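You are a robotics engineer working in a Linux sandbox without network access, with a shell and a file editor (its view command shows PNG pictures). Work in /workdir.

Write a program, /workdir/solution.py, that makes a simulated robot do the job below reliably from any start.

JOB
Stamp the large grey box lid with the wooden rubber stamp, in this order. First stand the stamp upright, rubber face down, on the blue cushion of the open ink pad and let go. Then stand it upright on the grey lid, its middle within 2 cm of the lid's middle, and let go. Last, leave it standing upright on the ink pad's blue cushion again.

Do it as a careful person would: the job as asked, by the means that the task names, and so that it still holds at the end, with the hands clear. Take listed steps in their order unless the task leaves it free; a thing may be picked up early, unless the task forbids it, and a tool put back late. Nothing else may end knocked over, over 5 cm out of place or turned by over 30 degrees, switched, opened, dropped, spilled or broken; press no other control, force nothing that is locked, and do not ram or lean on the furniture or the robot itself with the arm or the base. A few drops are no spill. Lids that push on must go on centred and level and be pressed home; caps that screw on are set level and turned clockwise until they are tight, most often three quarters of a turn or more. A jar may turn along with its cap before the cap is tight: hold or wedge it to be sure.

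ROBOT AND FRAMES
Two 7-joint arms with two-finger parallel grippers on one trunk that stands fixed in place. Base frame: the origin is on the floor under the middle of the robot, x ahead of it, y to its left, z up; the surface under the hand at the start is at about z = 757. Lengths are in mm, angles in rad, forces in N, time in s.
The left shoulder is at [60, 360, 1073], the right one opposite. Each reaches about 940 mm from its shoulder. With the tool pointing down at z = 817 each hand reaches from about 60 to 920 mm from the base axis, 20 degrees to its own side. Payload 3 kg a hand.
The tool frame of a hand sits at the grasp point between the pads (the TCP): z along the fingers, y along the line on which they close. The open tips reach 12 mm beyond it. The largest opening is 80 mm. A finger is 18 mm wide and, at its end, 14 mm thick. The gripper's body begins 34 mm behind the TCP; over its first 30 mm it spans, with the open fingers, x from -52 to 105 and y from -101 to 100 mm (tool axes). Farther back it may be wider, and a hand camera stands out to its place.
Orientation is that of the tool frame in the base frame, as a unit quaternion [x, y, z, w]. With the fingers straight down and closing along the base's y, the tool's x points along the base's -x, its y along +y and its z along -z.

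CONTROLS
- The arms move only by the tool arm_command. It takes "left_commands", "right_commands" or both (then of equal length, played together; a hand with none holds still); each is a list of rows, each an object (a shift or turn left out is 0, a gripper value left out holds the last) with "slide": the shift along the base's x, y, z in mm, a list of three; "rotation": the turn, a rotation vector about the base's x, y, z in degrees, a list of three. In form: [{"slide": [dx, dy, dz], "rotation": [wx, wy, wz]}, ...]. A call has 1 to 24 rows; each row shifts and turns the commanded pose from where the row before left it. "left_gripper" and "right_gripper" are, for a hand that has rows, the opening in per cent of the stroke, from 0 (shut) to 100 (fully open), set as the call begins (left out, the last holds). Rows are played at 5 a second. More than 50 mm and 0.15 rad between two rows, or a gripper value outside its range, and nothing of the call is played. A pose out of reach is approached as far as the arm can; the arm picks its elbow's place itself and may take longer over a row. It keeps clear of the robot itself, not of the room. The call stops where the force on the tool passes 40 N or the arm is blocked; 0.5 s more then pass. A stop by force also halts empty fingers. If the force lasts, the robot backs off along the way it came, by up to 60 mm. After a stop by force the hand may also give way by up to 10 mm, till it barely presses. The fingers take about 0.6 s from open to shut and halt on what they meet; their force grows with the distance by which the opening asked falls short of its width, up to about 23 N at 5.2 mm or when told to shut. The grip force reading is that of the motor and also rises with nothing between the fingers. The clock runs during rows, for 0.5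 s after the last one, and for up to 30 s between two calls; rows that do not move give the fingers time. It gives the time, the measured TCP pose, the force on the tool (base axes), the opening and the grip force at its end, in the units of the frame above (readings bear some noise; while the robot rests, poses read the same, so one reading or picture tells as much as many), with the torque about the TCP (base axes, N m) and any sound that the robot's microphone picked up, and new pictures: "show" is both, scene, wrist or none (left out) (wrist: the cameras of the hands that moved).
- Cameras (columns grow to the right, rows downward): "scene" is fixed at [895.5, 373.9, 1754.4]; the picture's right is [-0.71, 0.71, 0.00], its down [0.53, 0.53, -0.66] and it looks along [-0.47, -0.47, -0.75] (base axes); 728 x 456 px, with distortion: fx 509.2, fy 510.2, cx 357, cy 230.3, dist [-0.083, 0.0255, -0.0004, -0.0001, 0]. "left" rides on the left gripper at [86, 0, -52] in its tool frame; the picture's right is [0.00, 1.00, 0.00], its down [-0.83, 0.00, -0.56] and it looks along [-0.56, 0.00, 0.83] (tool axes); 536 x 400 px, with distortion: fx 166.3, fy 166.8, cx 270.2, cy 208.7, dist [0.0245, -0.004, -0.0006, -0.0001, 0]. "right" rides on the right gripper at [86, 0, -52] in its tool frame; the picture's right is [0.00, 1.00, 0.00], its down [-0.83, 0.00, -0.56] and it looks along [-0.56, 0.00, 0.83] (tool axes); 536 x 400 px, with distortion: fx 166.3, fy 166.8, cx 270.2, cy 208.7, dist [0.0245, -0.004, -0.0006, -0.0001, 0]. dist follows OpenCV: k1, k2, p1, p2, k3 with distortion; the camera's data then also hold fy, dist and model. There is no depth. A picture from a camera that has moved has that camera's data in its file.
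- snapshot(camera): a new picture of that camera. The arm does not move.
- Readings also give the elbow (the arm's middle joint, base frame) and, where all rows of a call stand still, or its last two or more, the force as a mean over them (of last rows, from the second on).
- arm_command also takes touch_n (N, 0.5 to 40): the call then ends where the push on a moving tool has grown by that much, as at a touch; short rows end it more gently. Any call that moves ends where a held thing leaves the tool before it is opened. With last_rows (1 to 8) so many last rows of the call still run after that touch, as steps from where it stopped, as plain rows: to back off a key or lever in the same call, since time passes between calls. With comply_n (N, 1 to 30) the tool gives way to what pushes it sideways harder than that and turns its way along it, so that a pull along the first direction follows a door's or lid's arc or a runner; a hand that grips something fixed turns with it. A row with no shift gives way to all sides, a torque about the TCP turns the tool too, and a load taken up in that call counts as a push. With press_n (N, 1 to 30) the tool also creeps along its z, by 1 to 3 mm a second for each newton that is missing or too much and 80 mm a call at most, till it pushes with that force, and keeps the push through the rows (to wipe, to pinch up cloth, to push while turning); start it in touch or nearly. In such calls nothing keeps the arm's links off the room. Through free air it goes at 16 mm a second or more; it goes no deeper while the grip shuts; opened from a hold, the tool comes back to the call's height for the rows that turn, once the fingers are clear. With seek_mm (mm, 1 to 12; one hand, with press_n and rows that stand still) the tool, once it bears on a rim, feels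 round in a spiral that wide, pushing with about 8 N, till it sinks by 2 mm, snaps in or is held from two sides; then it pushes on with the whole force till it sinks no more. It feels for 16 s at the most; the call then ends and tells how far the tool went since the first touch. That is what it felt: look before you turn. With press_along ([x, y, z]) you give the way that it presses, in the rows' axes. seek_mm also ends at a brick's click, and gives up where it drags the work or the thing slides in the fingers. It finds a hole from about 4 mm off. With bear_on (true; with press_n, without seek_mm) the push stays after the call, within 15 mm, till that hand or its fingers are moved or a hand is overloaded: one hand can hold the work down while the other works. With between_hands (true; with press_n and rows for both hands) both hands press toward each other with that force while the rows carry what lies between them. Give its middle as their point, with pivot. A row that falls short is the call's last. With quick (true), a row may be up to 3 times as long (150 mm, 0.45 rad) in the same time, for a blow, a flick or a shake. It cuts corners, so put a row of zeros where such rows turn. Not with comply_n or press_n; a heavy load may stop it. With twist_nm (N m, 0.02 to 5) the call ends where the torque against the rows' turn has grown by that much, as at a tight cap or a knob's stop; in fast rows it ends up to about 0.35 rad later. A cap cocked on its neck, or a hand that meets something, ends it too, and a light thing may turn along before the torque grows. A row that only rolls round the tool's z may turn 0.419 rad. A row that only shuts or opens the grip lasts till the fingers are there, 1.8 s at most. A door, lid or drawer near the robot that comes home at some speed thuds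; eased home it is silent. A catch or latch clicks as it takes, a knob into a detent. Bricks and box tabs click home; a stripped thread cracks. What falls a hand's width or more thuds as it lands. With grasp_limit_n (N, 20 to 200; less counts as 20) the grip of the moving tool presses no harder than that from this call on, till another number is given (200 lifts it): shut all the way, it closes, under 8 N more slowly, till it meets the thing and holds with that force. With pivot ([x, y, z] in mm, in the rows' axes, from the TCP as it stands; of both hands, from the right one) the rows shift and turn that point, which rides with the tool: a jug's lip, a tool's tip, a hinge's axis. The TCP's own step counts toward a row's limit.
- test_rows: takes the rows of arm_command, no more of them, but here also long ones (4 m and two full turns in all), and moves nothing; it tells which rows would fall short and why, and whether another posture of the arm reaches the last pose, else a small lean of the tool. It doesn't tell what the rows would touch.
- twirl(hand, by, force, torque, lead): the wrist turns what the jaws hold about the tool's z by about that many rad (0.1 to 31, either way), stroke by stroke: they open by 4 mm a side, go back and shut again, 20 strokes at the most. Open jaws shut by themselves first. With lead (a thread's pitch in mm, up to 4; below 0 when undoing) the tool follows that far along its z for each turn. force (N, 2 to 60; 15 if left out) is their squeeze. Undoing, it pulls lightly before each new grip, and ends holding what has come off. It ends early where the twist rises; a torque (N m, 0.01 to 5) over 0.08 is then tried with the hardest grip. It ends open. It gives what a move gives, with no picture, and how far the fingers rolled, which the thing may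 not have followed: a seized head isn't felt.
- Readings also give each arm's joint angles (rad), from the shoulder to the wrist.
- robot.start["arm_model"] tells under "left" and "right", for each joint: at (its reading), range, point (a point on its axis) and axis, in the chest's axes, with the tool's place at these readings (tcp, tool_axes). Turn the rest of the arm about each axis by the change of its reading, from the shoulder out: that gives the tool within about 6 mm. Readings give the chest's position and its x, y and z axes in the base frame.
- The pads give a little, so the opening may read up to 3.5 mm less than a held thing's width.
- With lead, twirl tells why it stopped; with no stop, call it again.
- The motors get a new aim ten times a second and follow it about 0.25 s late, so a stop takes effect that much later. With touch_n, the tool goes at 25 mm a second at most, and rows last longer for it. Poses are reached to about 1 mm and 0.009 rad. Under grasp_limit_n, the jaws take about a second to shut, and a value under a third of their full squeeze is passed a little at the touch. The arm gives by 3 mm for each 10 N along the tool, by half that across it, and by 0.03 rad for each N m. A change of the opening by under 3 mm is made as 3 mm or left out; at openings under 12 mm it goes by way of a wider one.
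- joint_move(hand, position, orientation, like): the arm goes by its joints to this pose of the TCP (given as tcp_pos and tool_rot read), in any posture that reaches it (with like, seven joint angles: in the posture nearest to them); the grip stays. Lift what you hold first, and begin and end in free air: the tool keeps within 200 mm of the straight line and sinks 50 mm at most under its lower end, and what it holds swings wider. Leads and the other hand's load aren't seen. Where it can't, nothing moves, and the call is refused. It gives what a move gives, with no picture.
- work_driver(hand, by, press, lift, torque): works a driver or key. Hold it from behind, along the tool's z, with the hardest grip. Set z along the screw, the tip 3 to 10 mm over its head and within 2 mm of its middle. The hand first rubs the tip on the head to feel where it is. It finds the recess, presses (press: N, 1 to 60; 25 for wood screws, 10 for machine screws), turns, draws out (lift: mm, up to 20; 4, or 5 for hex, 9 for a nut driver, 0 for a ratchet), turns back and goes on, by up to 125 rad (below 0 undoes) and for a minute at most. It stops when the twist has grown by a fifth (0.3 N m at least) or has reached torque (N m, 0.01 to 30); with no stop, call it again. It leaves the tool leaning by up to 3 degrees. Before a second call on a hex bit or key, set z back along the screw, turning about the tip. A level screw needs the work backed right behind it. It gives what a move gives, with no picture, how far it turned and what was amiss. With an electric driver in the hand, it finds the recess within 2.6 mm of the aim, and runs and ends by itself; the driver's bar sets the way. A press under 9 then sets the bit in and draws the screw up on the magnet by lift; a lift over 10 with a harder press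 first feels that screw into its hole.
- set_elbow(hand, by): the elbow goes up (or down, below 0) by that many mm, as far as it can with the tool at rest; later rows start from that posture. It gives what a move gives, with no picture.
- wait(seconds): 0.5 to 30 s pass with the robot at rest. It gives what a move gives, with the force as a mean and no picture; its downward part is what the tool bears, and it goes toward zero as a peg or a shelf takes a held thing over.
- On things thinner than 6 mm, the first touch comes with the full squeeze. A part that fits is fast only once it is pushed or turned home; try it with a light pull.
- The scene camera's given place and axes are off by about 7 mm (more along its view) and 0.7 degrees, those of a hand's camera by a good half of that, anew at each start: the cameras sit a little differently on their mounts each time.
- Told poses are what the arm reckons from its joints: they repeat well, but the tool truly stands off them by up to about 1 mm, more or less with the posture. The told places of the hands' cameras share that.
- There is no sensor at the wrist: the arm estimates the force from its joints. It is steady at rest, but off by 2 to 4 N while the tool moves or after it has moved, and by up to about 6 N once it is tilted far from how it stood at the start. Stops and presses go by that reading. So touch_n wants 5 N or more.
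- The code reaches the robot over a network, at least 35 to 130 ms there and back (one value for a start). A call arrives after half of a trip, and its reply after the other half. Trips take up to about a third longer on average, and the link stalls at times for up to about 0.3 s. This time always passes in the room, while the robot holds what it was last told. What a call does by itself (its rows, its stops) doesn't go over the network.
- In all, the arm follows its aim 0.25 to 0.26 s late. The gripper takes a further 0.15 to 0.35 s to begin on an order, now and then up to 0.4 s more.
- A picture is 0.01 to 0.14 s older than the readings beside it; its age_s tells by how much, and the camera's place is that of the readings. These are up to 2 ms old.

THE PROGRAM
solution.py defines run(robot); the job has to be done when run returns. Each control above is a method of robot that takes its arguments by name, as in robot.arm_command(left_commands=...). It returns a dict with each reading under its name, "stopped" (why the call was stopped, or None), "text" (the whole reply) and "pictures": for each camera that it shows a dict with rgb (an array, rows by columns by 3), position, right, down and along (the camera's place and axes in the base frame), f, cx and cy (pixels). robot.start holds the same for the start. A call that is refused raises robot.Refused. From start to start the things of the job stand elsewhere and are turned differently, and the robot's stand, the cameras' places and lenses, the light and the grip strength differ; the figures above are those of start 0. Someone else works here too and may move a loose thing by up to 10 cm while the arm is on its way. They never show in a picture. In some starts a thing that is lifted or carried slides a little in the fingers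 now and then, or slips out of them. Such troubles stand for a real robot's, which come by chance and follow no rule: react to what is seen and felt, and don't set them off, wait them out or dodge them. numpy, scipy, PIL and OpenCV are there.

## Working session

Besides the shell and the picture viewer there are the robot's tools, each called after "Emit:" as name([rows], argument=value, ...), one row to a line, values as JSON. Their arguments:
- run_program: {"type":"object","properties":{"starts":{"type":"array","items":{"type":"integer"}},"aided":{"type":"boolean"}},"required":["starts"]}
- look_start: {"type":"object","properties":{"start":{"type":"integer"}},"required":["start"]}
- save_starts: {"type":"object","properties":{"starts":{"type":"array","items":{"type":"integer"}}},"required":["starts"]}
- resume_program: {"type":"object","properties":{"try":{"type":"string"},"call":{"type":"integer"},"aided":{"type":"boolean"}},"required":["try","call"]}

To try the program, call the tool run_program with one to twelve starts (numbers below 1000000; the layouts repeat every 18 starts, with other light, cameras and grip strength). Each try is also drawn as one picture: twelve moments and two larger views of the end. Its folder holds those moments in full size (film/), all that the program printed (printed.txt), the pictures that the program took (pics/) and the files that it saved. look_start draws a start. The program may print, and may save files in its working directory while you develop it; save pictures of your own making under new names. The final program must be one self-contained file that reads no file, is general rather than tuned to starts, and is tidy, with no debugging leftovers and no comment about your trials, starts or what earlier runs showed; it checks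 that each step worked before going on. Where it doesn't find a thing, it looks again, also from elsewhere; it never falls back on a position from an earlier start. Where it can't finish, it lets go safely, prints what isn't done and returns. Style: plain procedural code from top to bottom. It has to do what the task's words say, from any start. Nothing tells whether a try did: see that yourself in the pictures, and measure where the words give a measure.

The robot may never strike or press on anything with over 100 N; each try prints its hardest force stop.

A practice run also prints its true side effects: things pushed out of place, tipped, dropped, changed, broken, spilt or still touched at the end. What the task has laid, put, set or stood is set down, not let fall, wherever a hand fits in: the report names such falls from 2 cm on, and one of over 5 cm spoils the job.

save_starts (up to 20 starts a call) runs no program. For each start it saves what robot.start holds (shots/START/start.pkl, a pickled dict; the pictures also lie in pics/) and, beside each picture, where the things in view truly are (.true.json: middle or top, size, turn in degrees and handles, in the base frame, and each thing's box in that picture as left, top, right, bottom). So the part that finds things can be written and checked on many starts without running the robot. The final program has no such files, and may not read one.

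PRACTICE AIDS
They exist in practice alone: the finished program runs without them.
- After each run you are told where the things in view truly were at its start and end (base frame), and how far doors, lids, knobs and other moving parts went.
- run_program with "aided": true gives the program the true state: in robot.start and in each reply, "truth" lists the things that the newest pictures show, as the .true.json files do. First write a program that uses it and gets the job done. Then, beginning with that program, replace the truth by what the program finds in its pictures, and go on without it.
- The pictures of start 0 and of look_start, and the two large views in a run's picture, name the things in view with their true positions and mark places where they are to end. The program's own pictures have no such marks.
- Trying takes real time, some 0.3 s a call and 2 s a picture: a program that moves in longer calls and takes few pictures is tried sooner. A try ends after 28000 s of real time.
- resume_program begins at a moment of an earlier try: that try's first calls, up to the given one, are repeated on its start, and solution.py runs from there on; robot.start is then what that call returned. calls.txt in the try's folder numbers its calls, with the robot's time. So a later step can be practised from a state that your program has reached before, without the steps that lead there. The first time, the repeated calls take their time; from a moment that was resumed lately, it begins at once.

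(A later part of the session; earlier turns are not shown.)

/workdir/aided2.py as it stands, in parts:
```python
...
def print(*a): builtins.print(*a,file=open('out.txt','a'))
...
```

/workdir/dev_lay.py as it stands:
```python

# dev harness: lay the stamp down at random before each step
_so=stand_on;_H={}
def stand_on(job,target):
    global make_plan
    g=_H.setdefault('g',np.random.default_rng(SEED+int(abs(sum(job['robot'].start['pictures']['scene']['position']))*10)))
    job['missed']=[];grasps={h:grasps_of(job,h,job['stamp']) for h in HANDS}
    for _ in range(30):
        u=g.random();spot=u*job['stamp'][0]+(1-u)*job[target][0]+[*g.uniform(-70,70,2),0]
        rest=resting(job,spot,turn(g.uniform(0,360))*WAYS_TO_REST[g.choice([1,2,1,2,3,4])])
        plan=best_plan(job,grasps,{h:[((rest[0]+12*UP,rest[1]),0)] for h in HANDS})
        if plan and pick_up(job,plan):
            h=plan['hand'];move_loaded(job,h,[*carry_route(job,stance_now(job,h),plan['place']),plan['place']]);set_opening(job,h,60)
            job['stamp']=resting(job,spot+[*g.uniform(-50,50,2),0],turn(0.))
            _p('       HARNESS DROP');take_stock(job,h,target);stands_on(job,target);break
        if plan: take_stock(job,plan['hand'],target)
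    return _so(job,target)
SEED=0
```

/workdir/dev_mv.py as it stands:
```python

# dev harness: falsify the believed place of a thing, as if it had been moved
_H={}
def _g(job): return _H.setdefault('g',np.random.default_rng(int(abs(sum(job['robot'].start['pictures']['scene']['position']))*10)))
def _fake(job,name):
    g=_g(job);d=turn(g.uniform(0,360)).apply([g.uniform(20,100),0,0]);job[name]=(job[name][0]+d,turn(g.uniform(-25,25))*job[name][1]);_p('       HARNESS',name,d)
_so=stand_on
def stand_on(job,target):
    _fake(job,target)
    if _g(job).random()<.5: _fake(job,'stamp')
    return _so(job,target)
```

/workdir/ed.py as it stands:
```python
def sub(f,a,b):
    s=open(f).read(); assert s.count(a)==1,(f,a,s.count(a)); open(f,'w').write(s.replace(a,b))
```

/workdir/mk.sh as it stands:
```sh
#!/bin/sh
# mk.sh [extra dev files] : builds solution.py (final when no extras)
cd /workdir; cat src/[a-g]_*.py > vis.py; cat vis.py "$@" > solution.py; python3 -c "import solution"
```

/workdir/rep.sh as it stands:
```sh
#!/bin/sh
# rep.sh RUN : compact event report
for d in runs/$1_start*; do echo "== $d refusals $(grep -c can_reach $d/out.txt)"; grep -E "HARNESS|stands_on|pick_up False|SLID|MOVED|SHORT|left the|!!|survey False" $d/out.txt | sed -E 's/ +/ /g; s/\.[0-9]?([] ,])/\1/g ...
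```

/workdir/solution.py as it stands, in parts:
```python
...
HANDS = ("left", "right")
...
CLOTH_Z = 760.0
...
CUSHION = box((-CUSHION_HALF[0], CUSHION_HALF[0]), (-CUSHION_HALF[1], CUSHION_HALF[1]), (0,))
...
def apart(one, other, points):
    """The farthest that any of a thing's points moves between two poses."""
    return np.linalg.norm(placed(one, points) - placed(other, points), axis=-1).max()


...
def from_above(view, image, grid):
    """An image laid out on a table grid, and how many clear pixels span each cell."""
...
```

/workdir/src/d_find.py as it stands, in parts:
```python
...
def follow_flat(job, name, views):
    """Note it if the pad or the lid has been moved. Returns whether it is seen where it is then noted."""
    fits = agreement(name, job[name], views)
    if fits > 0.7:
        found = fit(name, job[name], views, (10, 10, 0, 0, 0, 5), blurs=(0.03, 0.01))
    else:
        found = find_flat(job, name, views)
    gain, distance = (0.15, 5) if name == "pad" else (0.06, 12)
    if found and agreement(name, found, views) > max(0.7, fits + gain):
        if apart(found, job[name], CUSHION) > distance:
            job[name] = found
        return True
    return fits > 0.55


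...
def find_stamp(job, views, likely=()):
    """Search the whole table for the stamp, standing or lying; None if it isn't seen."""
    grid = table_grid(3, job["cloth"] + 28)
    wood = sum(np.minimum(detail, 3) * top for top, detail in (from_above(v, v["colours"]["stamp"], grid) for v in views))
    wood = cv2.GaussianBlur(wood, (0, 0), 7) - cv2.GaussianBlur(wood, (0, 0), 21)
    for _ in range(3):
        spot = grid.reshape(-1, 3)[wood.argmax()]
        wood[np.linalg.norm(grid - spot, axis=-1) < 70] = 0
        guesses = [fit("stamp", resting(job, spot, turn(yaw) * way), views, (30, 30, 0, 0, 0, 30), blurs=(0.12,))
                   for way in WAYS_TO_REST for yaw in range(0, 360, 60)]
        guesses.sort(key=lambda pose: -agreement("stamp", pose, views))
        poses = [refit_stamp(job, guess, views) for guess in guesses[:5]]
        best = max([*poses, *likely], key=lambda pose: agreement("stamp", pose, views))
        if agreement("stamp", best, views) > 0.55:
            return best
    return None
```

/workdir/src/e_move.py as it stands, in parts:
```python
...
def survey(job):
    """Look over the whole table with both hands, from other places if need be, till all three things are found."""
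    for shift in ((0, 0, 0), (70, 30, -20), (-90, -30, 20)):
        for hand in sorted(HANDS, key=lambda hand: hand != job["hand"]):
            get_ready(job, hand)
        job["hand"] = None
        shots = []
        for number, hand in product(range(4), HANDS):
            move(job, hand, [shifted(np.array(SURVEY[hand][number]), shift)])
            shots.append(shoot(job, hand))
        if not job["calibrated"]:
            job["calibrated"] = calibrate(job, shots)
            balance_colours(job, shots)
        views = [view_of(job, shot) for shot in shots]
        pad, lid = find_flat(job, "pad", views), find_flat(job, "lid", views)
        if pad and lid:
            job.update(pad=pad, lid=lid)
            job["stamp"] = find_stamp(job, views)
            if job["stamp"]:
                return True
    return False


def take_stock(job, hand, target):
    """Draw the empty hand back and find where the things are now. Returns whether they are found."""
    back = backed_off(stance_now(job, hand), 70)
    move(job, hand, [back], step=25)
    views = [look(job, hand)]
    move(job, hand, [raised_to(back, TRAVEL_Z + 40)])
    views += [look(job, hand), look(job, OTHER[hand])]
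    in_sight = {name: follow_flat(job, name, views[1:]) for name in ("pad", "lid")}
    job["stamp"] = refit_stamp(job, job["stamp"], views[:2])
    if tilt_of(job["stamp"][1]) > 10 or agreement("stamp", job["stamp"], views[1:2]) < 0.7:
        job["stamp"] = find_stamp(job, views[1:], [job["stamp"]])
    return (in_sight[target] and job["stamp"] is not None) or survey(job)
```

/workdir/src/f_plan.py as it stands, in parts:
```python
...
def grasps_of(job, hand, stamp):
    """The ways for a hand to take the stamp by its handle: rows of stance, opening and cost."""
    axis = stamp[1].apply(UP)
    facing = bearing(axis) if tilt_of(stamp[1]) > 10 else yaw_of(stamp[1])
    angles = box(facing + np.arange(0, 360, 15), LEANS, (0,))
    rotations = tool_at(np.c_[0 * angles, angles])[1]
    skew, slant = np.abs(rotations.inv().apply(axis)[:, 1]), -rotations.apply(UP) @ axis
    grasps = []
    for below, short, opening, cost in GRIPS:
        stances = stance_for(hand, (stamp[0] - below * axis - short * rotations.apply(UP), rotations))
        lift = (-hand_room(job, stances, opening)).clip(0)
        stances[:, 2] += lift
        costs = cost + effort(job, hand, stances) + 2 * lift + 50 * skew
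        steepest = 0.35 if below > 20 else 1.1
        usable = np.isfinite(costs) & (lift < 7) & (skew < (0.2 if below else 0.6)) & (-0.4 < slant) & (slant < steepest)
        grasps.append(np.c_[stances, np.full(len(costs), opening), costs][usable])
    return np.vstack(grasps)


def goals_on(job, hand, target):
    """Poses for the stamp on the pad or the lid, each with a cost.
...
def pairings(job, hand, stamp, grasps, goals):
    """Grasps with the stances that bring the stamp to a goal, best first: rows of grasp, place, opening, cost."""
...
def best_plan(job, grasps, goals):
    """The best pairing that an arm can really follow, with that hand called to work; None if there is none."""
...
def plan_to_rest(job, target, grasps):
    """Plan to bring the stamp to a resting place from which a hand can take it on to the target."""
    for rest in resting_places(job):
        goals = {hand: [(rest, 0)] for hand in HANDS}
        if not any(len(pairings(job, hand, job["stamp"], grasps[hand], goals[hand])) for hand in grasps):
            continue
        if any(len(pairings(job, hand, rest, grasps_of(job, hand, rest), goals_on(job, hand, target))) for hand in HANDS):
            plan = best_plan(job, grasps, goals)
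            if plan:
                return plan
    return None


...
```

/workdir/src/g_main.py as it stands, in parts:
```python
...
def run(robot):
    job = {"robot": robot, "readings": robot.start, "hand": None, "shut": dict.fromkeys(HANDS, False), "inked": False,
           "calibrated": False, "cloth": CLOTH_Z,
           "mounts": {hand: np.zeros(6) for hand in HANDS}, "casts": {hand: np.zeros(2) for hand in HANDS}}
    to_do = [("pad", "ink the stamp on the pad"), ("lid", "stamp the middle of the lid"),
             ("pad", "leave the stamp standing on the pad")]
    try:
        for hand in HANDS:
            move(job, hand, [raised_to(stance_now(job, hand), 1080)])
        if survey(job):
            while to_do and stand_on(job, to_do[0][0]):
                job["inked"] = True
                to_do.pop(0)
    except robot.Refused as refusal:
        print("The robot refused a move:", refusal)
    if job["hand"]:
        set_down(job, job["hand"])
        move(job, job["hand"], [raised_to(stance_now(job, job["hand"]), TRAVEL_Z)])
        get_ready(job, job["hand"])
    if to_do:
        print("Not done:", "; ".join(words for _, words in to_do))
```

```bash
cd /workdir && ./rep.sh 018 140
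```

```text
== runs/018_start33 refusals 0
 HARNESS pad [-32 61 0 ]
 52 follow_flat MOVED pad [655 -75 774] y-69 t0 -> [ 685 -137 774] y-82 t0 TRUE [689, -137, 774] y-83 tNone 
 63 stands_on pad True [ 686 -134 835] y-84 t0 TRUE [687, -136, 835] y-83 t0 
 HARNESS lid [-10 42 0 ]
 88 follow_flat MOVED lid [673 264 779] y94 t0 -> [686 225 779] y68 t0 TRUE [685, 219, 772] y-112 t0 
 101 stands_on lid True [686 224 840] y-73 t0 TRUE [687, 226, 840] y-74 t0 
 HARNESS pad [-56 54 0 ]
 127 look_closer !! 
 127 follow_flat MOVED pad [629 -83 774] y-99 t0 -> [ 689 -138 774] y-83 t0 TRUE [689, -137, 774] y-83 tNone 
 136 move left at [ 687 -138 967 -23 0 -0] wanted [ 688 -139 990 -23 0 -0] F[-1, -1, 1] SHORT 
 136 stands_on pad True [ 688 -139 835] y-83 t0 TRUE [688, -140, 835] y-84 t0 
== runs/018_start46 refusals 0
 HARNESS pad [25 22 0 ]
 HARNESS stamp [-2 24 0 ]
 42 pick_up False w60 f0 [ 601 -261 821 ] y-90 t0 TRUE [601, -262, 821] y-90 t0 
 45 follow_flat MOVED pad [539 -53 774 ] y-43 t0 -> [514 -76 774 ] y-35 t0 TRUE [513, -76, 774] y-35 tNone 
 45 stands_on pad False [ 601 -261 821 ] y-90 t0 TRUE [601, -262, 821] y-90 t0 
 69 stands_on pad True [514 -77 835 ] y-35 t0 TRUE [515, -78, 835] y-35 t0 
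 HARNESS lid [36 28 0 ]
 93 follow_flat MOVED lid [596 270 779 ] y-177 t0 -> [563 240 779 ] y0 t0 TRUE [560, 241, 772] y177 t0 
 105 stands_on lid True [562 240 840 ] y-30 t0 TRUE [561, 241, 840] y-30 t0 
 HARNESS pad [-60 -45 0 ]
 121 follow_flat MOVED pad [ 454 -121 774 ] y-15 t0 -> [514 -75 774 ] y-35 t0 TRUE [513, -76, 774] y-35 tNone 
 121 follow_load SLID [525 119 856] y-26 t1 -> [527 117 845] y-33 t15 TRUE [526, 118, 846] y-32 t15 w30 
 132 stands_on pad True [513 -75 835 ] y-35 t0 TRUE [513, -75, 835] y-33 t0 
== runs/018_start47 refusals 0
 HARNESS pad [-19 81 0 ]
 HARNESS stamp [-60 57 0 ]
 46 pick_up False w60 f0 [865 -81 821] y-135 t0 TRUE [826, -205, 821] y-90 t0 
 76 stands_on pad False [ 826 -204 821] y-90 t0 TRUE [826, -205, 821] y-90 t0 
 116 stands_on pad True [ 544 -369 835] y-117 t0 TRUE [544, -371, 835] y-116 t0 
 HARNESS lid [-2 21 0 ]
 HARNESS stamp [62 39 0 ]
 123 pick_up False w60 f0 [ 721 -272 821] y-146 t0 TRUE [544, -371, 835] y-116 t0 
 126 follow_flat MOVED lid [512 267 779] y117 t0 -> [515 246 779] y102 t0 TRUE [514, 247, 772] y101 t0 
 126 stands_on lid False [ 545 -369 835] y-116 t0 TRUE [544, -371, 835] y-116 t0 
 159 stands_on lid True [515 248 840] y-98 t0 TRUE [516, 247, 840] y-98 t0 
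 HARNESS pad [ 14 -29 0 ]
 184 follow_flat MOVED pad [ 557 -400 774] y-136 t0 -> [ 543 -368 774] y-117 t0 TRUE [543, -373, 774] y-116 tNone 
 194 stands_on pad True [ 542 -367 835] y-118 t0 TRUE [542, -368, 835] y-116 t0 
== runs/018_start48 refusals 0
 HARNESS pad [-19 -72 0 ]
 HARNESS stamp [-77 41 0 ]
 44 pick_up False w60 f0 [621 -32 821] y22 t0 TRUE [602, -127, 821] y-90 t0 
 47 follow_flat MOVED pad [ 664 -371 774] y35 t0 -> [ 683 -297 774] y19 t0 TRUE [684, -299, 774] y19 tNone 
 47 stands_on pad False [ 603 -126 821] y90 t0 TRUE [602, -127, 821] y-90 t0 
 74 stands_on pad True [ 683 -297 835] y18 t0 TRUE [683, -297, 835] y-161 t0 
 HARNESS lid [63 5 0 ]
 HARNESS stamp [-83 -29 0 ]
 80 pick_up False w60 f0 [ 679 -298 833] y11 t56 TRUE [683, -297, 835] y-161 t0 
 83 follow_flat MOVED lid [665 166 779] y5 t0 -> [594 156 779] y24 t0 TRUE [603, 162, 772] y24 t0 
 83 stands_on lid False [ 682 -296 835] y-161 t0 TRUE [683, -297, 835] y-161 t0 
 113 stands_on lid True [593 157 840] y-156 t0 TRUE [592, 157, 840] y-157 t0 
 HARNESS pad [ 23 -10 0 ]
 134 follow_flat MOVED pad [ 706 -308 774] y25 t0 -> [ 683 -298 774] y19 t0 TRUE [684, -299, 774] y19 tNone 
 134 follow_load SLID [ 686 -223 842] y-155 t0 -> [ 689 -222 845] y-163 t5 TRUE [686, -224, 847] y-164 t1 w24 
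 143 stands_on pad True [ 683 -299 835] y-161 t0 TRUE [682, -299, 835] y-163 t0 
== runs/018_start49 refusals 0
 HARNESS pad [66 67 0 ]
 51 follow_flat MOVED pad [ 726 -107 774] y-35 t0 -> [ 659 -175 774] y-49 t0 TRUE [661, -174, 774] y-49 tNone 
 60 stands_on pad True [ 659 -176 835] y-48 t0 TRUE [659, -176, 835] y-49 t0 
 HARNESS lid [-20 48 0 ]
 HARNESS stamp [ 54 -14 0 ]
 65 pick_up False w60 f0 [822 -97 807] y-48 t61 TRUE [659, -176, 835] y-49 t0 
 68 follow_flat MOVED lid [601 227 779] y7 t0 -> [622 179 779] y8 t0 TRUE [621, 180, 772] y-171 t0 
 68 stands_on lid False [ 659 -177 835] y-50 t0 TRUE [659, -176, 835] y-49 t0 
 94 stands_on lid True [624 179 840] y-40 t0 TRUE [623, 181, 840] y-40 t0 
 HARNESS pad [-25 24 0 ]
 111 follow_flat MOVED pad [ 633 -151 774] y-39 t0 -> [ 660 -173 774] y-48 t0 TRUE [661, -174, 774] y-49 tNone 
 120 stands_on pad True [ 660 -173 835] y-48 t0 TRUE [660, -173, 835] y-49 t0 
== runs/018_start50 refusals 0
 HARNESS pad [ 51 -50 0 ]
 53 follow_flat MOVED pad [ 634 -413 773] y80 t0 -> [ 584 -362 773] y73 t0 TRUE [585, -364, 774] y73 tNone 
 62 stands_on pad True [ 584 -361 834] y-107 t0 TRUE [586, -362, 835] y-106 t0 
 HARNESS lid [30 7 0 ]
 HARNESS stamp [-82 18 0 ]
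 68 pick_up False w60 f0 [ 616 -297 818] y-64 t60 TRUE [586, -362, 835] y-106 t0 
 71 follow_flat MOVED lid [700 101 778] y176 t0 -> [670 90 778] y168 t0 TRUE [670, 94, 772] y166 t0 
 71 stands_on lid False [ 584 -361 834] y-108 t0 TRUE [586, -362, 835] y-106 t0 
 101 stands_on lid True [669 90 839] y-101 t0 TRUE [670, 90, 840] y-100 t0 
 HARNESS pad [-44 41 0 ]
 HARNESS stamp [-65 35 0 ]
 108 pick_up False w59 f0 [652 104 845] y-7 t39 TRUE [670, 90, 840] y-100 t0 
 134 stands_on pad False [670 90 839] y-100 t0 TRUE [670, 90, 840] y-100 t0 
 178 stands_on pad True [ 583 -362 834] y-109 t0 TRUE [584, -364, 835] y-107 t0 
== runs/018_start52 refusals 0
 HARNESS pad [ 18 -92 0 ]
 HARNESS stamp [59 44 0 ]
 42 pick_up False w60 f0 [1029 -75 775 ] y-88 t89 TRUE [811, -123, 821] y-90 t0 
 69 stands_on pad False [ 810 -123 820] y-89 t0 TRUE [811, -123, 821] y-90 t0 
 111 stands_on pad True [ 449 -328 834] y-112 t0 TRUE [449, -328, 835] y-110 t0 
 HARNESS lid [-12 -84 0 ]
 HARNESS stamp [ 15 -29 0 ]
 117 pick_up False w60 f0 [ 449 -327 834] y-112 t0 TRUE [449, -328, 835] y-110 t0 
 120 follow_flat MOVED lid [599 99 778] y51 t0 -> [611 182 778] y48 t0 TRUE [613, 181, 772] y47 t0 
 120 stands_on lid False [ 449 -328 834] y-113 t0 TRUE [449, -328, 835] y-110 t0 
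 149 stands_on lid True [611 182 839] y-109 t0 TRUE [612, 183, 840] y-110 t0 
 HARNESS pad [-17 16 0 ]
 170 follow_flat MOVED pad [ 430 -311 773] y-100 t0 -> [ 445 -326 773] y-109 t0 TRUE [447, -327, 774] y-109 tNone 
 180 stands_on pad True [ 446 -326 834] y-111 t0 TRUE [447, -327, 835] y-109 t0 
== runs/018_start53 refusals 0
 HARNESS pad [-55 34 0 ]
 HARNESS stamp [35 -0 0 ]
 45 pick_up False w60 f0 [833 -91 821] y-90 t0 TRUE [834, -92, 821] y-90 t0 
 47 follow_flat MOVED pad [ 740 -239 774] y-72 t0 -> [ 798 -273 774] y-49 t0 TRUE [797, -274, 774] y-50 tNone 
 47 stands_on pad False [834 -91 821] y-89 t0 TRUE [834, -92, 821] y-90 t0 
 72 look_closer !! 
 78 stands_on pad True [ 798 -271 835] y-50 t0 TRUE [798, -272, 835] y-50 t0 
 HARNESS lid [-16 -21 0 ]
 92 follow_flat MOVED lid [750 204 779] y101 t0 -> [764 225 779] y106 t0 TRUE [765, 224, 772] y-73 t0 
 106 look_closer !! 
 113 stands_on lid True [756 219 840] y-30 t0 TRUE [755, 218, 840] y-31 t0 
 HARNESS pad [-33 -66 0 ]
 148 look_closer !! 
 148 follow_flat MOVED pad [ 764 -339 774] y-45 t0 -> [ 796 -272 774] y-49 t0 TRUE [797, -274, 774] y-50 tNone 
 160 look_closer !! 
 168 stands_on pad True [ 795 -274 835] y-50 t0 TRUE [795, -275, 835] y-51 t0 
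```

```bash
cd /workdir && cat ed.py && python3 - <<'EOF'
from ed import sub
sub('d_find.py','''        if apart(found, job[name], CUSHION) > distance:
            job[name] = found
''','''        if apart(found, job[name], CUSHION) > distance:
            job.update({name: found, "rearranged": True})
''')
sub('d_find.py','''    wood = sum(np.minimum(detail, 3) * top for top, detail in (from_above(v, v["colours"]["stamp"], grid) for v in views))
''','''    tops = [from_above(view, view["colours"]["stamp"], grid) for view in views]
    wood = sum(np.minimum(detail, 3) * top for top, detail in tops)
''')
sub('e_move.py','''            job.update(pad=pad, lid=lid)
''','''            job.update(pad=pad, lid=lid, rearranged=False)
''')
sub('e_move.py','''    """Draw the empty hand back and find where the things are now. Returns whether they are found."""
''','''    """Draw the empty hand back and find where the things are now. Returns whether they are found.

    If the stamp or the target isn't seen, or the pad or the lid has been moved, the table is surveyed anew.
    """
''')
sub('e_move.py','''    return (in_sight[target] and job["stamp"] is not None) or survey(job)
''','''    return (in_sight[target] and job["stamp"] is not None and not job["rearranged"]) or survey(job)
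''')
sub('g_main.py','''    job = {"robot": robot, "readings": robot.start, "hand": None, "shut": dict.fromkeys(HANDS, False), "inked": False,
           "calibrated": False, "cloth": CLOTH_Z,
           "mounts": {hand: np.zeros(6) for hand in HANDS}, "casts": {hand: np.zeros(2) for hand in HANDS}}
''','''    job = {"robot": robot, "readings": robot.start,
           "hand": None, "shut": dict.fromkeys(HANDS, False), "missed": [],
           "calibrated": False, "cloth": CLOTH_Z,
           "mounts": {hand: np.zeros(6) for hand in HANDS}, "casts": {hand: np.zeros(2) for hand in HANDS},
           "pad": None, "lid": None, "rearranged": False,
           "stamp": None, "close_up": None, "inked": False}
''')
EOF
./mk.sh; awk 'length>120{print FILENAME": "FNR": "length}' src/*.py; python3 -m pyflakes solution.py 2>&1 | head; ./mk.sh dev_tail.py dev_mv.py
```

```text
def sub(f,a,b):
    s=open(f).read(); assert s.count(a)==1,(f,a,s.count(a)); open(f,'w').write(s.replace(a,b))
src/d_find.py: 183: 122
src/f_plan.py: 62: 121
src/f_plan.py: 156: 122
python3.13: No module named pyflakesTraceback (most recent call last):
  File "<stdin>", line 2, in <module>
  File "/workdir/ed.py", line 2, in sub
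    s=open(f).read(); assert s.count(a)==1,(f,a,s.count(a)); open(f,'w').write(s.replace(a,b))
      ~~~~^^^
FileNotFoundError: [Errno 2] No such file or directory: 'd_find.py'
```

```bash
cd /workdir/src && PYTHONPATH=/workdir python3 - <<'EOF'
from ed import sub
sub('d_find.py','''        if apart(found, job[name], CUSHION) > distance:
            job[name] = found
''','''        if apart(found, job[name], CUSHION) > distance:
            job.update({name: found, "rearranged": True})
''')
sub('d_find.py','''    wood = sum(np.minimum(detail, 3) * top for top, detail in (from_above(v, v["colours"]["stamp"], grid) for v in views))
''','''    tops = [from_above(view, view["colours"]["stamp"], grid) for view in views]
    wood = sum(np.minimum(detail, 3) * top for top, detail in tops)
''')
sub('e_move.py','''            job.update(pad=pad, lid=lid)
''','''            job.update(pad=pad, lid=lid, rearranged=False)
''')
sub('e_move.py','''    """Draw the empty hand back and find where the things are now. Returns whether they are found."""
''','''    """Draw the empty hand back and find where the things are now. Returns whether they are found.

    If the stamp or the target isn't seen, or the pad or the lid has been moved, the table is surveyed anew.
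    """
''')
sub('e_move.py','''    return (in_sight[target] and job["stamp"] is not None) or survey(job)
''','''    return (in_sight[target] and job["stamp"] is not None and not job["rearranged"]) or survey(job)
''')
sub('f_plan.py','''        usable = np.isfinite(costs) & (lift < 7) & (skew < (0.2 if below else 0.6)) & (-0.4 < slant) & (slant < steepest)
''','''        in_line = (skew < (0.2 if below else 0.6)) & (-0.4 < slant) & (slant < steepest)
        usable = np.isfinite(costs) & (lift < 7) & in_line
''')
sub('f_plan.py','''        if any(len(pairings(job, hand, rest, grasps_of(job, hand, rest), goals_on(job, hand, target))) for hand in HANDS):
            plan = best_plan(job, grasps, goals)
            if plan:
                return plan
''','''        onward = (pairings(job, hand, rest, grasps_of(job, hand, rest), goals_on(job, hand, target)) for hand in HANDS)
        plan = best_plan(job, grasps, goals) if any(map(len, onward)) else None
        if plan:
            return plan
''')
sub('g_main.py','''    job = {"robot": robot, "readings": robot.start, "hand": None, "shut": dict.fromkeys(HANDS, False), "inked": False,
           "calibrated": False, "cloth": CLOTH_Z,
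           "mounts": {hand: np.zeros(6) for hand in HANDS}, "casts": {hand: np.zeros(2) for hand in HANDS}}
''','''    job = {"robot": robot, "readings": robot.start,
           "hand": None, "shut": dict.fromkeys(HANDS, False), "missed": [],
           "calibrated": False, "cloth": CLOTH_Z,
           "mounts": {hand: np.zeros(6) for hand in HANDS}, "casts": {hand: np.zeros(2) for hand in HANDS},
           "pad": None, "lid": None, "rearranged": False,
           "stamp": None, "close_up": None, "inked": False}
''')
EOF
cd /workdir; ./mk.sh; awk 'length>120{print FILENAME": "FNR": "length}' src/*.py
python3 - <<'EOF'
import ast,re
s=open('/workdir/solution.py').read();t=ast.parse(s)
names=[]
for n in t.body:
    if isinstance(n,ast.FunctionDef): names.append(n.name)
    elif isinstance(n,ast.Assign): names+=[x.id for tg in n.targets for x in ast.walk(tg) if isinstance(x,ast.Name)]
    elif isinstance(n,(ast.Import,ast.ImportFrom)): names+=[a.asname or a.name for a in n.names]
loads={x.id for x in ast.walk(t) if isinstance(x,ast.Name) and isinstance(x.ctx,ast.Load)}
print('unused',[n for n in names if n not in loads])
for f in [n for n in t.body if isinstance(n,ast.FunctionDef)]:
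    ld={x.id for x in ast.walk(f) if isinstance(x,ast.Name) and isinstance(x.ctx,ast.Load)}
    st={x.id for x in ast.walk(f) if isinstance(x,ast.Name) and isinstance(x.ctx,ast.Store)}|{a.arg for a in f.args.args}
    if st-ld-{'_'}: print(f.name,st-ld-{'_'})
EOF
./mk.sh dev_tail.py dev_mv.py
```

```text
unused ['run']
agreement {'row'}
```

Emit:
run_program(starts=[48,53,54,55,56,57,58,60], aided=true)

```text
start 48: the program ran to its end; ended at 241 s after 199 calls; force stops 0; side effects: none; picture: runs/019_start48/film.png
truly, at the start (base frame, mm): rubber stamp middle [602.0, -127.0, 799.0], turned -90.0 degrees; ink pad top [684.0, -299.0, 774.0], turned 19.0 degrees; box lid middle [603.0, 162.0, 772.0], turned 24.0 degrees; ink pad middle [672.0, -265.0, 768.0], turned 19.0 degrees
truly, at the end (base frame, mm): rubber stamp middle [685.0, -298.0, 813.0], turned -161.0 degrees; ink pad top [684.0, -299.0, 774.0], turned 19.0 degrees; box lid middle [603.0, 162.0, 772.0], turned 24.0 degrees; ink pad middle [672.0, -265.0, 768.0], turned 19.0 degrees

start 53: the program ran to its end; ended at 286 s after 226 calls; force stops 0; side effects: none; picture: runs/019_start53/film.png
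truly, at the start (base frame, mm): rubber stamp middle [834.0, -92.0, 799.0], turned -90.0 degrees; ink pad top [797.0, -274.0, 774.0], turned -50.0 degrees; box lid middle [765.0, 224.0, 772.0], turned -73.0 degrees; ink pad middle [825.0, -251.0, 768.0], turned -50.0 degrees
truly, at the end (base frame, mm): rubber stamp middle [797.0, -274.0, 813.0], turned -48.0 degrees; ink pad top [797.0, -274.0, 774.0], turned -50.0 degrees; box lid middle [765.0, 224.0, 772.0], turned -73.0 degrees; ink pad middle [825.0, -251.0, 768.0], turned -50.0 degrees; lollipop gift pack middle [792.0, -760.0, 980.0], turned 10.0 degrees

start 54: the program ran to its end; ended at 262 s after 210 calls; force stops 0; side effects: none; picture: runs/019_start54/film.png
truly, at the start (base frame, mm): rubber stamp middle [676.0, -395.0, 799.0], turned -90.0 degrees; ink pad top [536.0, -340.0, 774.0], turned 174.0 degrees; box lid middle [559.0, 117.0, 772.0], turned -37.0 degrees; ink pad middle [532.0, -376.0, 768.0], turned 174.0 degrees
truly, at the end (base frame, mm): rubber stamp middle [536.0, -341.0, 813.0], turned -5.0 degrees; ink pad top [536.0, -340.0, 774.0], turned 174.0 degrees; box lid middle [559.0, 117.0, 772.0], turned -37.0 degrees; ink pad middle [532.0, -376.0, 768.0], turned 174.0 degrees

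start 55: the program ran to its end; ended at 231 s after 190 calls; force stops 0; side effects: none; picture: runs/019_start55/film.png
truly, at the start (base frame, mm): rubber stamp middle [866.0, -79.0, 799.0], turned -90.0 degrees; ink pad top [478.0, -187.0, 774.0], turned 165.0 degrees; box lid middle [574.0, 63.0, 772.0], turned 169.0 degrees; ink pad middle [469.0, -222.0, 768.0], turned 165.0 degrees
truly, at the end (base frame, mm): rubber stamp middle [479.0, -186.0, 813.0], turned -16.0 degrees; ink pad top [478.0, -187.0, 774.0], turned 165.0 degrees; box lid middle [574.0, 63.0, 772.0], turned 169.0 degrees; ink pad middle [469.0, -222.0, 768.0], turned 165.0 degrees; lollipop gift pack middle [742.0, -765.0, 940.0], turned 178.0 degrees; lollipop gift pack middle [742.0, -774.0, 900.0], turned 5.0 degrees

start 56: the program ran to its end; ended at 230 s after 187 calls; force stops 0; side effects: none; picture: runs/019_start56/film.png
truly, at the start (base frame, mm): rubber stamp middle [647.0, -312.0, 799.0], turned -90.0 degrees; ink pad top [556.0, -161.0, 774.0], turned -18.0 degrees; box lid middle [640.0, 173.0, 772.0], turned -5.0 degrees; ink pad middle [567.0, -126.0, 768.0], turned -18.0 degrees
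truly, at the end (base frame, mm): rubber stamp middle [555.0, -156.0, 813.0], turned -16.0 degrees; ink pad top [556.0, -161.0, 774.0], turned -18.0 degrees; box lid middle [640.0, 173.0, 772.0], turned -5.0 degrees; ink pad middle [567.0, -126.0, 768.0], turned -18.0 degrees; lollipop gift pack middle [742.0, -710.0, 980.0], turned 10.0 degrees; lollipop gift pack middle [742.0, -715.0, 940.0], turned 178.0 degrees; lollipop gift pack middle [742.0, -724.0, 900.0], turned 5.0 degrees; lollipop gift pack middle [742.0, -727.0, 860.0], turned -170.0 degrees; lollipop gift pack middle [472.0, -758.0, 900.0], turned -5.0 degrees; lollipop gift pack middle [734.0, -728.0, 820.0], turned 170.0 degrees; lollipop gift pack middle [472.0, -755.0, 860.0], turned 180.0 degrees

start 57: the program ran to its end; ended at 215 s after 177 calls; force stops 0; side effects: none; picture: runs/019_start57/film.png
truly, at the start (base frame, mm): rubber stamp middle [852.0, -233.0, 799.0], turned -90.0 degrees; ink pad top [749.0, -81.0, 774.0], turned -93.0 degrees; box lid middle [649.0, 256.0, 772.0], turned -121.0 degrees; ink pad middle [785.0, -83.0, 768.0], turned -93.0 degrees
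truly, at the end (base frame, mm): rubber stamp middle [748.0, -80.0, 813.0], turned -93.0 degrees; ink pad top [749.0, -81.0, 774.0], turned -93.0 degrees; box lid middle [649.0, 256.0, 772.0], turned -121.0 degrees; ink pad middle [785.0, -83.0, 768.0], turned -93.0 degrees; lollipop gift pack middle [792.0, -760.0, 980.0], turned 10.0 degrees

start 58: the program ran to its end; ended at 262 s after 209 calls; force stops 0; side effects: none; picture: runs/019_start58/film.png
truly, at the start (base frame, mm): rubber stamp middle [655.0, -151.0, 799.0], turned -90.0 degrees; ink pad top [465.0, -414.0, 774.0], turned -160.0 degrees; box lid middle [603.0, 199.0, 772.0], turned -110.0 degrees; ink pad middle [477.0, -448.0, 768.0], turned -160.0 degrees
truly, at the end (base frame, mm): rubber stamp middle [465.0, -411.0, 813.0], turned -161.0 degrees; ink pad top [465.0, -414.0, 774.0], turned -160.0 degrees; box lid middle [603.0, 199.0, 772.0], turned -110.0 degrees; ink pad middle [477.0, -448.0, 768.0], turned -160.0 degrees; lollipop gift pack middle [692.0, -760.0, 980.0], turned 10.0 degrees; lollipop gift pack middle [692.0, -765.0, 940.0], turned 178.0 degrees; lollipop gift pack middle [692.0, -774.0, 900.0], turned 5.0 degrees

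start 60: the program ran to its end; ended at 283 s after 226 calls; force stops 0; side effects: none; picture: runs/019_start60/film.png
truly, at the start (base frame, mm): rubber stamp middle [904.0, -358.0, 799.0], turned -90.0 degrees; ink pad top [642.0, -248.0, 774.0], turned 110.0 degrees; box lid middle [758.0, 216.0, 772.0], turned -98.0 degrees; ink pad middle [608.0, -260.0, 768.0], turned 110.0 degrees
truly, at the end (base frame, mm): rubber stamp middle [640.0, -247.0, 813.0], turned -72.0 degrees; ink pad top [642.0, -248.0, 774.0], turned 110.0 degrees; box lid middle [758.0, 216.0, 772.0], turned -98.0 degrees; lollipop gift pack middle [522.0, -858.0, 900.0], turned -5.0 degrees; lollipop gift pack middle [522.0, -855.0, 860.0], turned 180.0 degrees; lollipop gift pack middle [522.0, -851.0, 820.0], turned -10.0 degrees; lollipop gift pack middle [522.0, -850.0, 780.0], turned 180.0 degrees; lollipop gift pack middle [792.0, -810.0, 980.0], turned 10.0 degrees
```

```bash
cd /workdir && ./rep.sh 019 120 | grep -E "==|stands_on .* True|survey False|left the|SLID"; python3 - <<'EOF'
import re,glob,numpy as np
for d in sorted(glob.glob('/workdir/runs/019_*')):
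    out=[]
    for l in open(d+'/out.txt'):
        if ' survey ' in l:
            v=[np.array([float(x) for x in re.split('[ ,]+',m.strip())]) for m in re.findall(r'\[([^\]]+)\]',l)]
            out.append('/'.join('%.0f'%np.linalg.norm((v[i]-v[i+1])[:2]) for i in (0,2,4)))
    print(d[-7:],'survey errors pad/lid/stamp',out)
EOF
```

```text
== runs/019_start48 refusals 0
 111 stands_on pad True [ 684 -299 835 ] y-162 t0 TRUE [685, -299, 835] y-161 t0 
 187 stands_on lid True [601 162 840 ] y-157 t0 TRUE [601, 162, 840] y-158 t0 
 241 stands_on pad True [ 685 -297 835 ] y-162 t0 TRUE [685, -298, 835] y-161 t0 
== runs/019_start53 refusals 0
 108 stands_on pad True [ 797 -273 835] y-53 t0 TRUE [796, -274, 835] y-51 t0 
 121 follow_load SLID [ 798 -272 850] y-52 t0 -> [ 797 -274 848] y-50 t9 TRUE [796, -274, 848] y-51 t8 w29 
 201 stands_on lid True [759 219 840] y-41 t0 TRUE [759, 219, 840] y-42 t0 
 286 stands_on pad True [ 798 -273 835] y-50 t0 TRUE [797, -274, 835] y-48 t0 
== runs/019_start54 refusals 0
 109 stands_on pad True [ 538 -340 835 ] y-3 t0 TRUE [537, -340, 835] y-5 t0 
 124 follow_load SLID [ 544 -210 841] y3 t0 -> [ 543 -209 836] y10 t13 TRUE [543, -209, 836] y7 t13 w30 
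 131 follow_load SLID [558 118 853] y24 t0 -> [547 114 843] y24 t17 TRUE [548, 116, 841] y21 t17 w31 
 162 stands_on lid True [559 119 840 ] y20 t0 TRUE [559, 120, 840] y20 t0 
 259 stands_on pad True [ 536 -341 835 ] y-3 t0 TRUE [536, -341, 835] y-5 t0 
== runs/019_start55 refusals 0
 93 stands_on pad True [ 480 -189 834] y-14 t0 TRUE [479, -189, 835] y-14 t0 
 182 stands_on lid True [575 59 839] y-11 t0 TRUE [575, 59, 840] y-11 t0 
 230 stands_on pad True [ 479 -186 834] y-16 t0 TRUE [479, -186, 835] y-16 t0 
== runs/019_start56 refusals 0
 104 stands_on pad True [ 556 -158 834] y-16 t0 TRUE [557, -160, 835] y-18 t0 
 161 stands_on lid True [639 176 839] y-13 t0 TRUE [638, 176, 840] y-12 t0 
 229 stands_on pad True [ 555 -155 834] y-16 t0 TRUE [555, -156, 835] y-16 t0 
== runs/019_start57 refusals 0
 82 stands_on pad True [748 -82 835] y-93 t0 TRUE [748, -82, 835] y-93 t0 
 147 stands_on lid True [647 261 840] y-79 t0 TRUE [647, 262, 840] y-79 t0 
 215 stands_on pad True [748 -80 835] y-92 t0 TRUE [748, -80, 835] y-93 t0 
== runs/019_start58 refusals 0
 115 stands_on pad True [ 465 -411 835 ] y-162 t0 TRUE [465, -412, 835] y-161 t0 
 199 stands_on lid True [604 202 840 ] y-141 t0 TRUE [604, 201, 840] y-141 t0 
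 261 stands_on pad True [ 466 -410 835 ] y-160 t0 TRUE [465, -411, 835] y-161 t0 
== runs/019_start60 refusals 0
 103 stands_on pad True [ 644 -246 834] y-68 t0 TRUE [645, -247, 835] y-68 t0 
 174 stands_on lid True [760 222 839] y-56 t0 TRUE [760, 222, 840] y-56 t0 
 246 move left at [735 121 839 -28 19 0] wanted [729 100 842 -29 19 0 ] F[1, -2, -0] the held thing left the tool; t 
 278 stands_on pad True [ 641 -246 834] y109 t0 TRUE [640, -247, 835] y-72 t0 
start48 survey errors pad/lid/stamp ['0/2/0', '0/2/0', '1/2/0', '1/2/1']
start53 survey errors pad/lid/stamp ['1/2/1', '1/2/1', '1/2/1', '1/2/1']
start54 survey errors pad/lid/stamp ['1/1/1', '1/1/1', '1/1/0', '1/1/0']
start55 survey errors pad/lid/stamp ['2/3/1', '1/3/1', '1/3/1', '1/3/1']
start56 survey errors pad/lid/stamp ['1/1/1', '1/1/1', '1/1/2', '1/1/1']
start57 survey errors pad/lid/stamp ['1/2/1', '1/2/1', '1/2/1', '1/2/0']
start58 survey errors pad/lid/stamp ['1/2/1', '1/2/1', '1/2/1', '1/2/1']
start60 survey errors pad/lid/stamp ['1/2/1', '1/2/1', '1/2/1', '1/2/1']
```

```bash
cd /workdir && ./mk.sh dev_tail.py dev_lay.py && echo built
```

```text
built
```

Emit:
run_program(starts=[61,62,63,64,65,66], aided=true)

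```text
start 61: the program ran to its end; ended at 290 s after 233 calls; force stops 0; side effects: none; picture: runs/020_start61/film.png
truly, at the start (base frame, mm): rubber stamp middle [682.0, -210.0, 799.0], turned -90.0 degrees; ink pad top [542.0, -117.0, 774.0], turned 22.0 degrees; box lid middle [704.0, 261.0, 772.0], turned 76.0 degrees; ink pad middle [529.0, -83.0, 768.0], turned 22.0 degrees
truly, at the end (base frame, mm): rubber stamp middle [540.0, -109.0, 813.0], turned 33.0 degrees; ink pad top [543.0, -117.0, 774.0], turned 21.0 degrees; box lid middle [704.0, 261.0, 772.0], turned 76.0 degrees; lollipop gift pack middle [472.0, -808.0, 900.0], turned -5.0 degrees; lollipop gift pack middle [472.0, -805.0, 860.0], turned -180.0 degrees; lollipop gift pack middle [472.0, -801.0, 820.0], turned -10.0 degrees; lollipop gift pack middle [742.0, -760.0, 980.0], turned 10.0 degrees; lollipop gift pack middle [472.0, -800.0, 780.0], turned 180.0 degrees; lollipop gift pack middle [742.0, -765.0, 940.0], turned 178.0 degrees; lollipop gift pack middle [742.0, -774.0, 900.0], turned 5.0 degrees; ink pad middle [529.0, -84.0, 768.0], turned 21.0 degrees; lollipop gift pack middle [742.0, -777.0, 860.0], turned -170.0 degrees

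start 62: the program ran to its end; ended at 381 s after 296 calls; force stops 0; side effects: none; picture: runs/020_start62/film.png
truly, at the start (base frame, mm): rubber stamp middle [646.0, -298.0, 799.0], turned -90.0 degrees; ink pad top [424.0, -396.0, 774.0], turned -37.0 degrees; box lid middle [667.0, 74.0, 772.0], turned -99.0 degrees; ink pad middle [446.0, -367.0, 768.0], turned -37.0 degrees; lollipop gift pack middle [692.0, -710.0, 980.0], turned 10.0 degrees; lollipop gift pack middle [692.0, -715.0, 940.0], turned 178.0 degrees; lollipop gift pack middle [422.0, -758.0, 900.0], turned -5.0 degrees; lollipop gift pack middle [692.0, -724.0, 900.0], turned 5.0 degrees
truly, at the end (base frame, mm): rubber stamp middle [439.0, -386.0, 813.0], turned -37.0 degrees; ink pad top [436.0, -391.0, 774.0], turned -37.0 degrees; box lid middle [668.0, 74.0, 772.0], turned -99.0 degrees; lollipop gift pack middle [422.0, -758.0, 900.0], turned -5.0 degrees; lollipop gift pack middle [422.0, -755.0, 860.0], turned -180.0 degrees; lollipop gift pack middle [692.0, -710.0, 980.0], turned 10.0 degrees; lollipop gift pack middle [422.0, -751.0, 820.0], turned -10.0 degrees; lollipop gift pack middle [692.0, -715.0, 940.0], turned 178.0 degrees; lollipop gift pack middle [422.0, -750.0, 780.0], turned 180.0 degrees; lollipop gift pack middle [692.0, -724.0, 900.0], turned 5.0 degrees; lollipop gift pack middle [692.0, -727.0, 860.0], turned -170.0 degrees; lollipop gift pack middle [684.0, -728.0, 820.0], turned 170.0 degrees; ink pad middle [457.0, -362.0, 768.0], turned -37.0 degrees; lollipop gift pack middle [678.0, -739.0, 780.0], turned 180.0 degrees

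start 63: the program ran to its end; ended at 466 s after 307 calls; force stops 0; side effects: stamp tipped; picture: runs/020_start63/film.png
truly, at the start (base frame, mm): rubber stamp middle [734.0, -356.0, 799.0], turned -90.0 degrees; ink pad top [639.0, -232.0, 774.0], turned -5.0 degrees; box lid middle [673.0, 69.0, 772.0], turned -178.0 degrees; ink pad middle [642.0, -196.0, 768.0], turned -5.0 degrees
truly, at the end (base frame, mm): rubber stamp middle [632.0, -102.0, 782.0], turned 110.0 degrees; ink pad top [640.0, -239.0, 774.0], turned -7.0 degrees; box lid middle [673.0, 70.0, 772.0], turned -178.0 degrees; ink pad middle [645.0, -204.0, 768.0], turned -7.0 degrees
Not done: stamp the middle of the lid; leave the stamp standing on the pad

start 64: the program ran to its end; ended at 319 s after 315 calls; force stops 0; side effects: none; picture: runs/020_start64/film.png
truly, at the start (base frame, mm): rubber stamp middle [601.0, -262.0, 799.0], turned -90.0 degrees; ink pad top [513.0, -76.0, 774.0], turned -35.0 degrees; box lid middle [560.0, 241.0, 772.0], turned 177.0 degrees; ink pad middle [534.0, -46.0, 768.0], turned -35.0 degrees
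truly, at the end (base frame, mm): rubber stamp middle [514.0, -76.0, 813.0], turned 136.0 degrees; ink pad top [513.0, -76.0, 774.0], turned -35.0 degrees; box lid middle [560.0, 241.0, 772.0], turned 177.0 degrees; ink pad middle [534.0, -47.0, 768.0], turned -35.0 degrees

start 65: the program ran to its end; ended at 278 s after 199 calls; force stops 0; side effects: none; picture: runs/020_start65/film.png
truly, at the start (base frame, mm): rubber stamp middle [826.0, -205.0, 799.0], turned -90.0 degrees; ink pad top [543.0, -373.0, 774.0], turned -116.0 degrees; box lid middle [514.0, 247.0, 772.0], turned 101.0 degrees; ink pad middle [576.0, -389.0, 768.0], turned -116.0 degrees; lollipop gift pack middle [692.0, -760.0, 980.0], turned 10.0 degrees; wrapper scrap middle [950.0, -16.0, 760.0], its own corners [[943.0, -6.0, 760.0], [945.0, -28.0, 760.0], [956.0, -27.0, 760.0], [955.0, -5.0, 760.0]], 100% lying open; lollipop gift pack middle [692.0, -765.0, 940.0], turned 178.0 degrees; lollipop gift pack middle [692.0, -774.0, 900.0], turned 5.0 degrees; lollipop gift pack middle [422.0, -808.0, 900.0], turned -5.0 degrees; lollipop gift pack middle [692.0, -777.0, 860.0], turned -170.0 degrees
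truly, at the end (base frame, mm): rubber stamp middle [544.0, -373.0, 813.0], turned 64.0 degrees; ink pad top [543.0, -373.0, 774.0], turned -116.0 degrees; box lid middle [514.0, 247.0, 772.0], turned 101.0 degrees; ink pad middle [576.0, -389.0, 768.0], turned -116.0 degrees

start 66: the program ran to its end; ended at 282 s after 261 calls; force stops 0; side effects: none; picture: runs/020_start66/film.png
truly, at the start (base frame, mm): rubber stamp middle [602.0, -127.0, 799.0], turned -90.0 degrees; ink pad top [684.0, -299.0, 774.0], turned 19.0 degrees; box lid middle [603.0, 162.0, 772.0], turned 24.0 degrees; ink pad middle [672.0, -265.0, 768.0], turned 19.0 degrees
truly, at the end (base frame, mm): rubber stamp middle [682.0, -298.0, 813.0], turned 17.0 degrees; ink pad top [684.0, -299.0, 774.0], turned 19.0 degrees; box lid middle [603.0, 162.0, 772.0], turned 24.0 degrees; ink pad middle [672.0, -265.0, 768.0], turned 19.0 degrees; empty spare bag middle [477.0, 883.0, 757.0]
```

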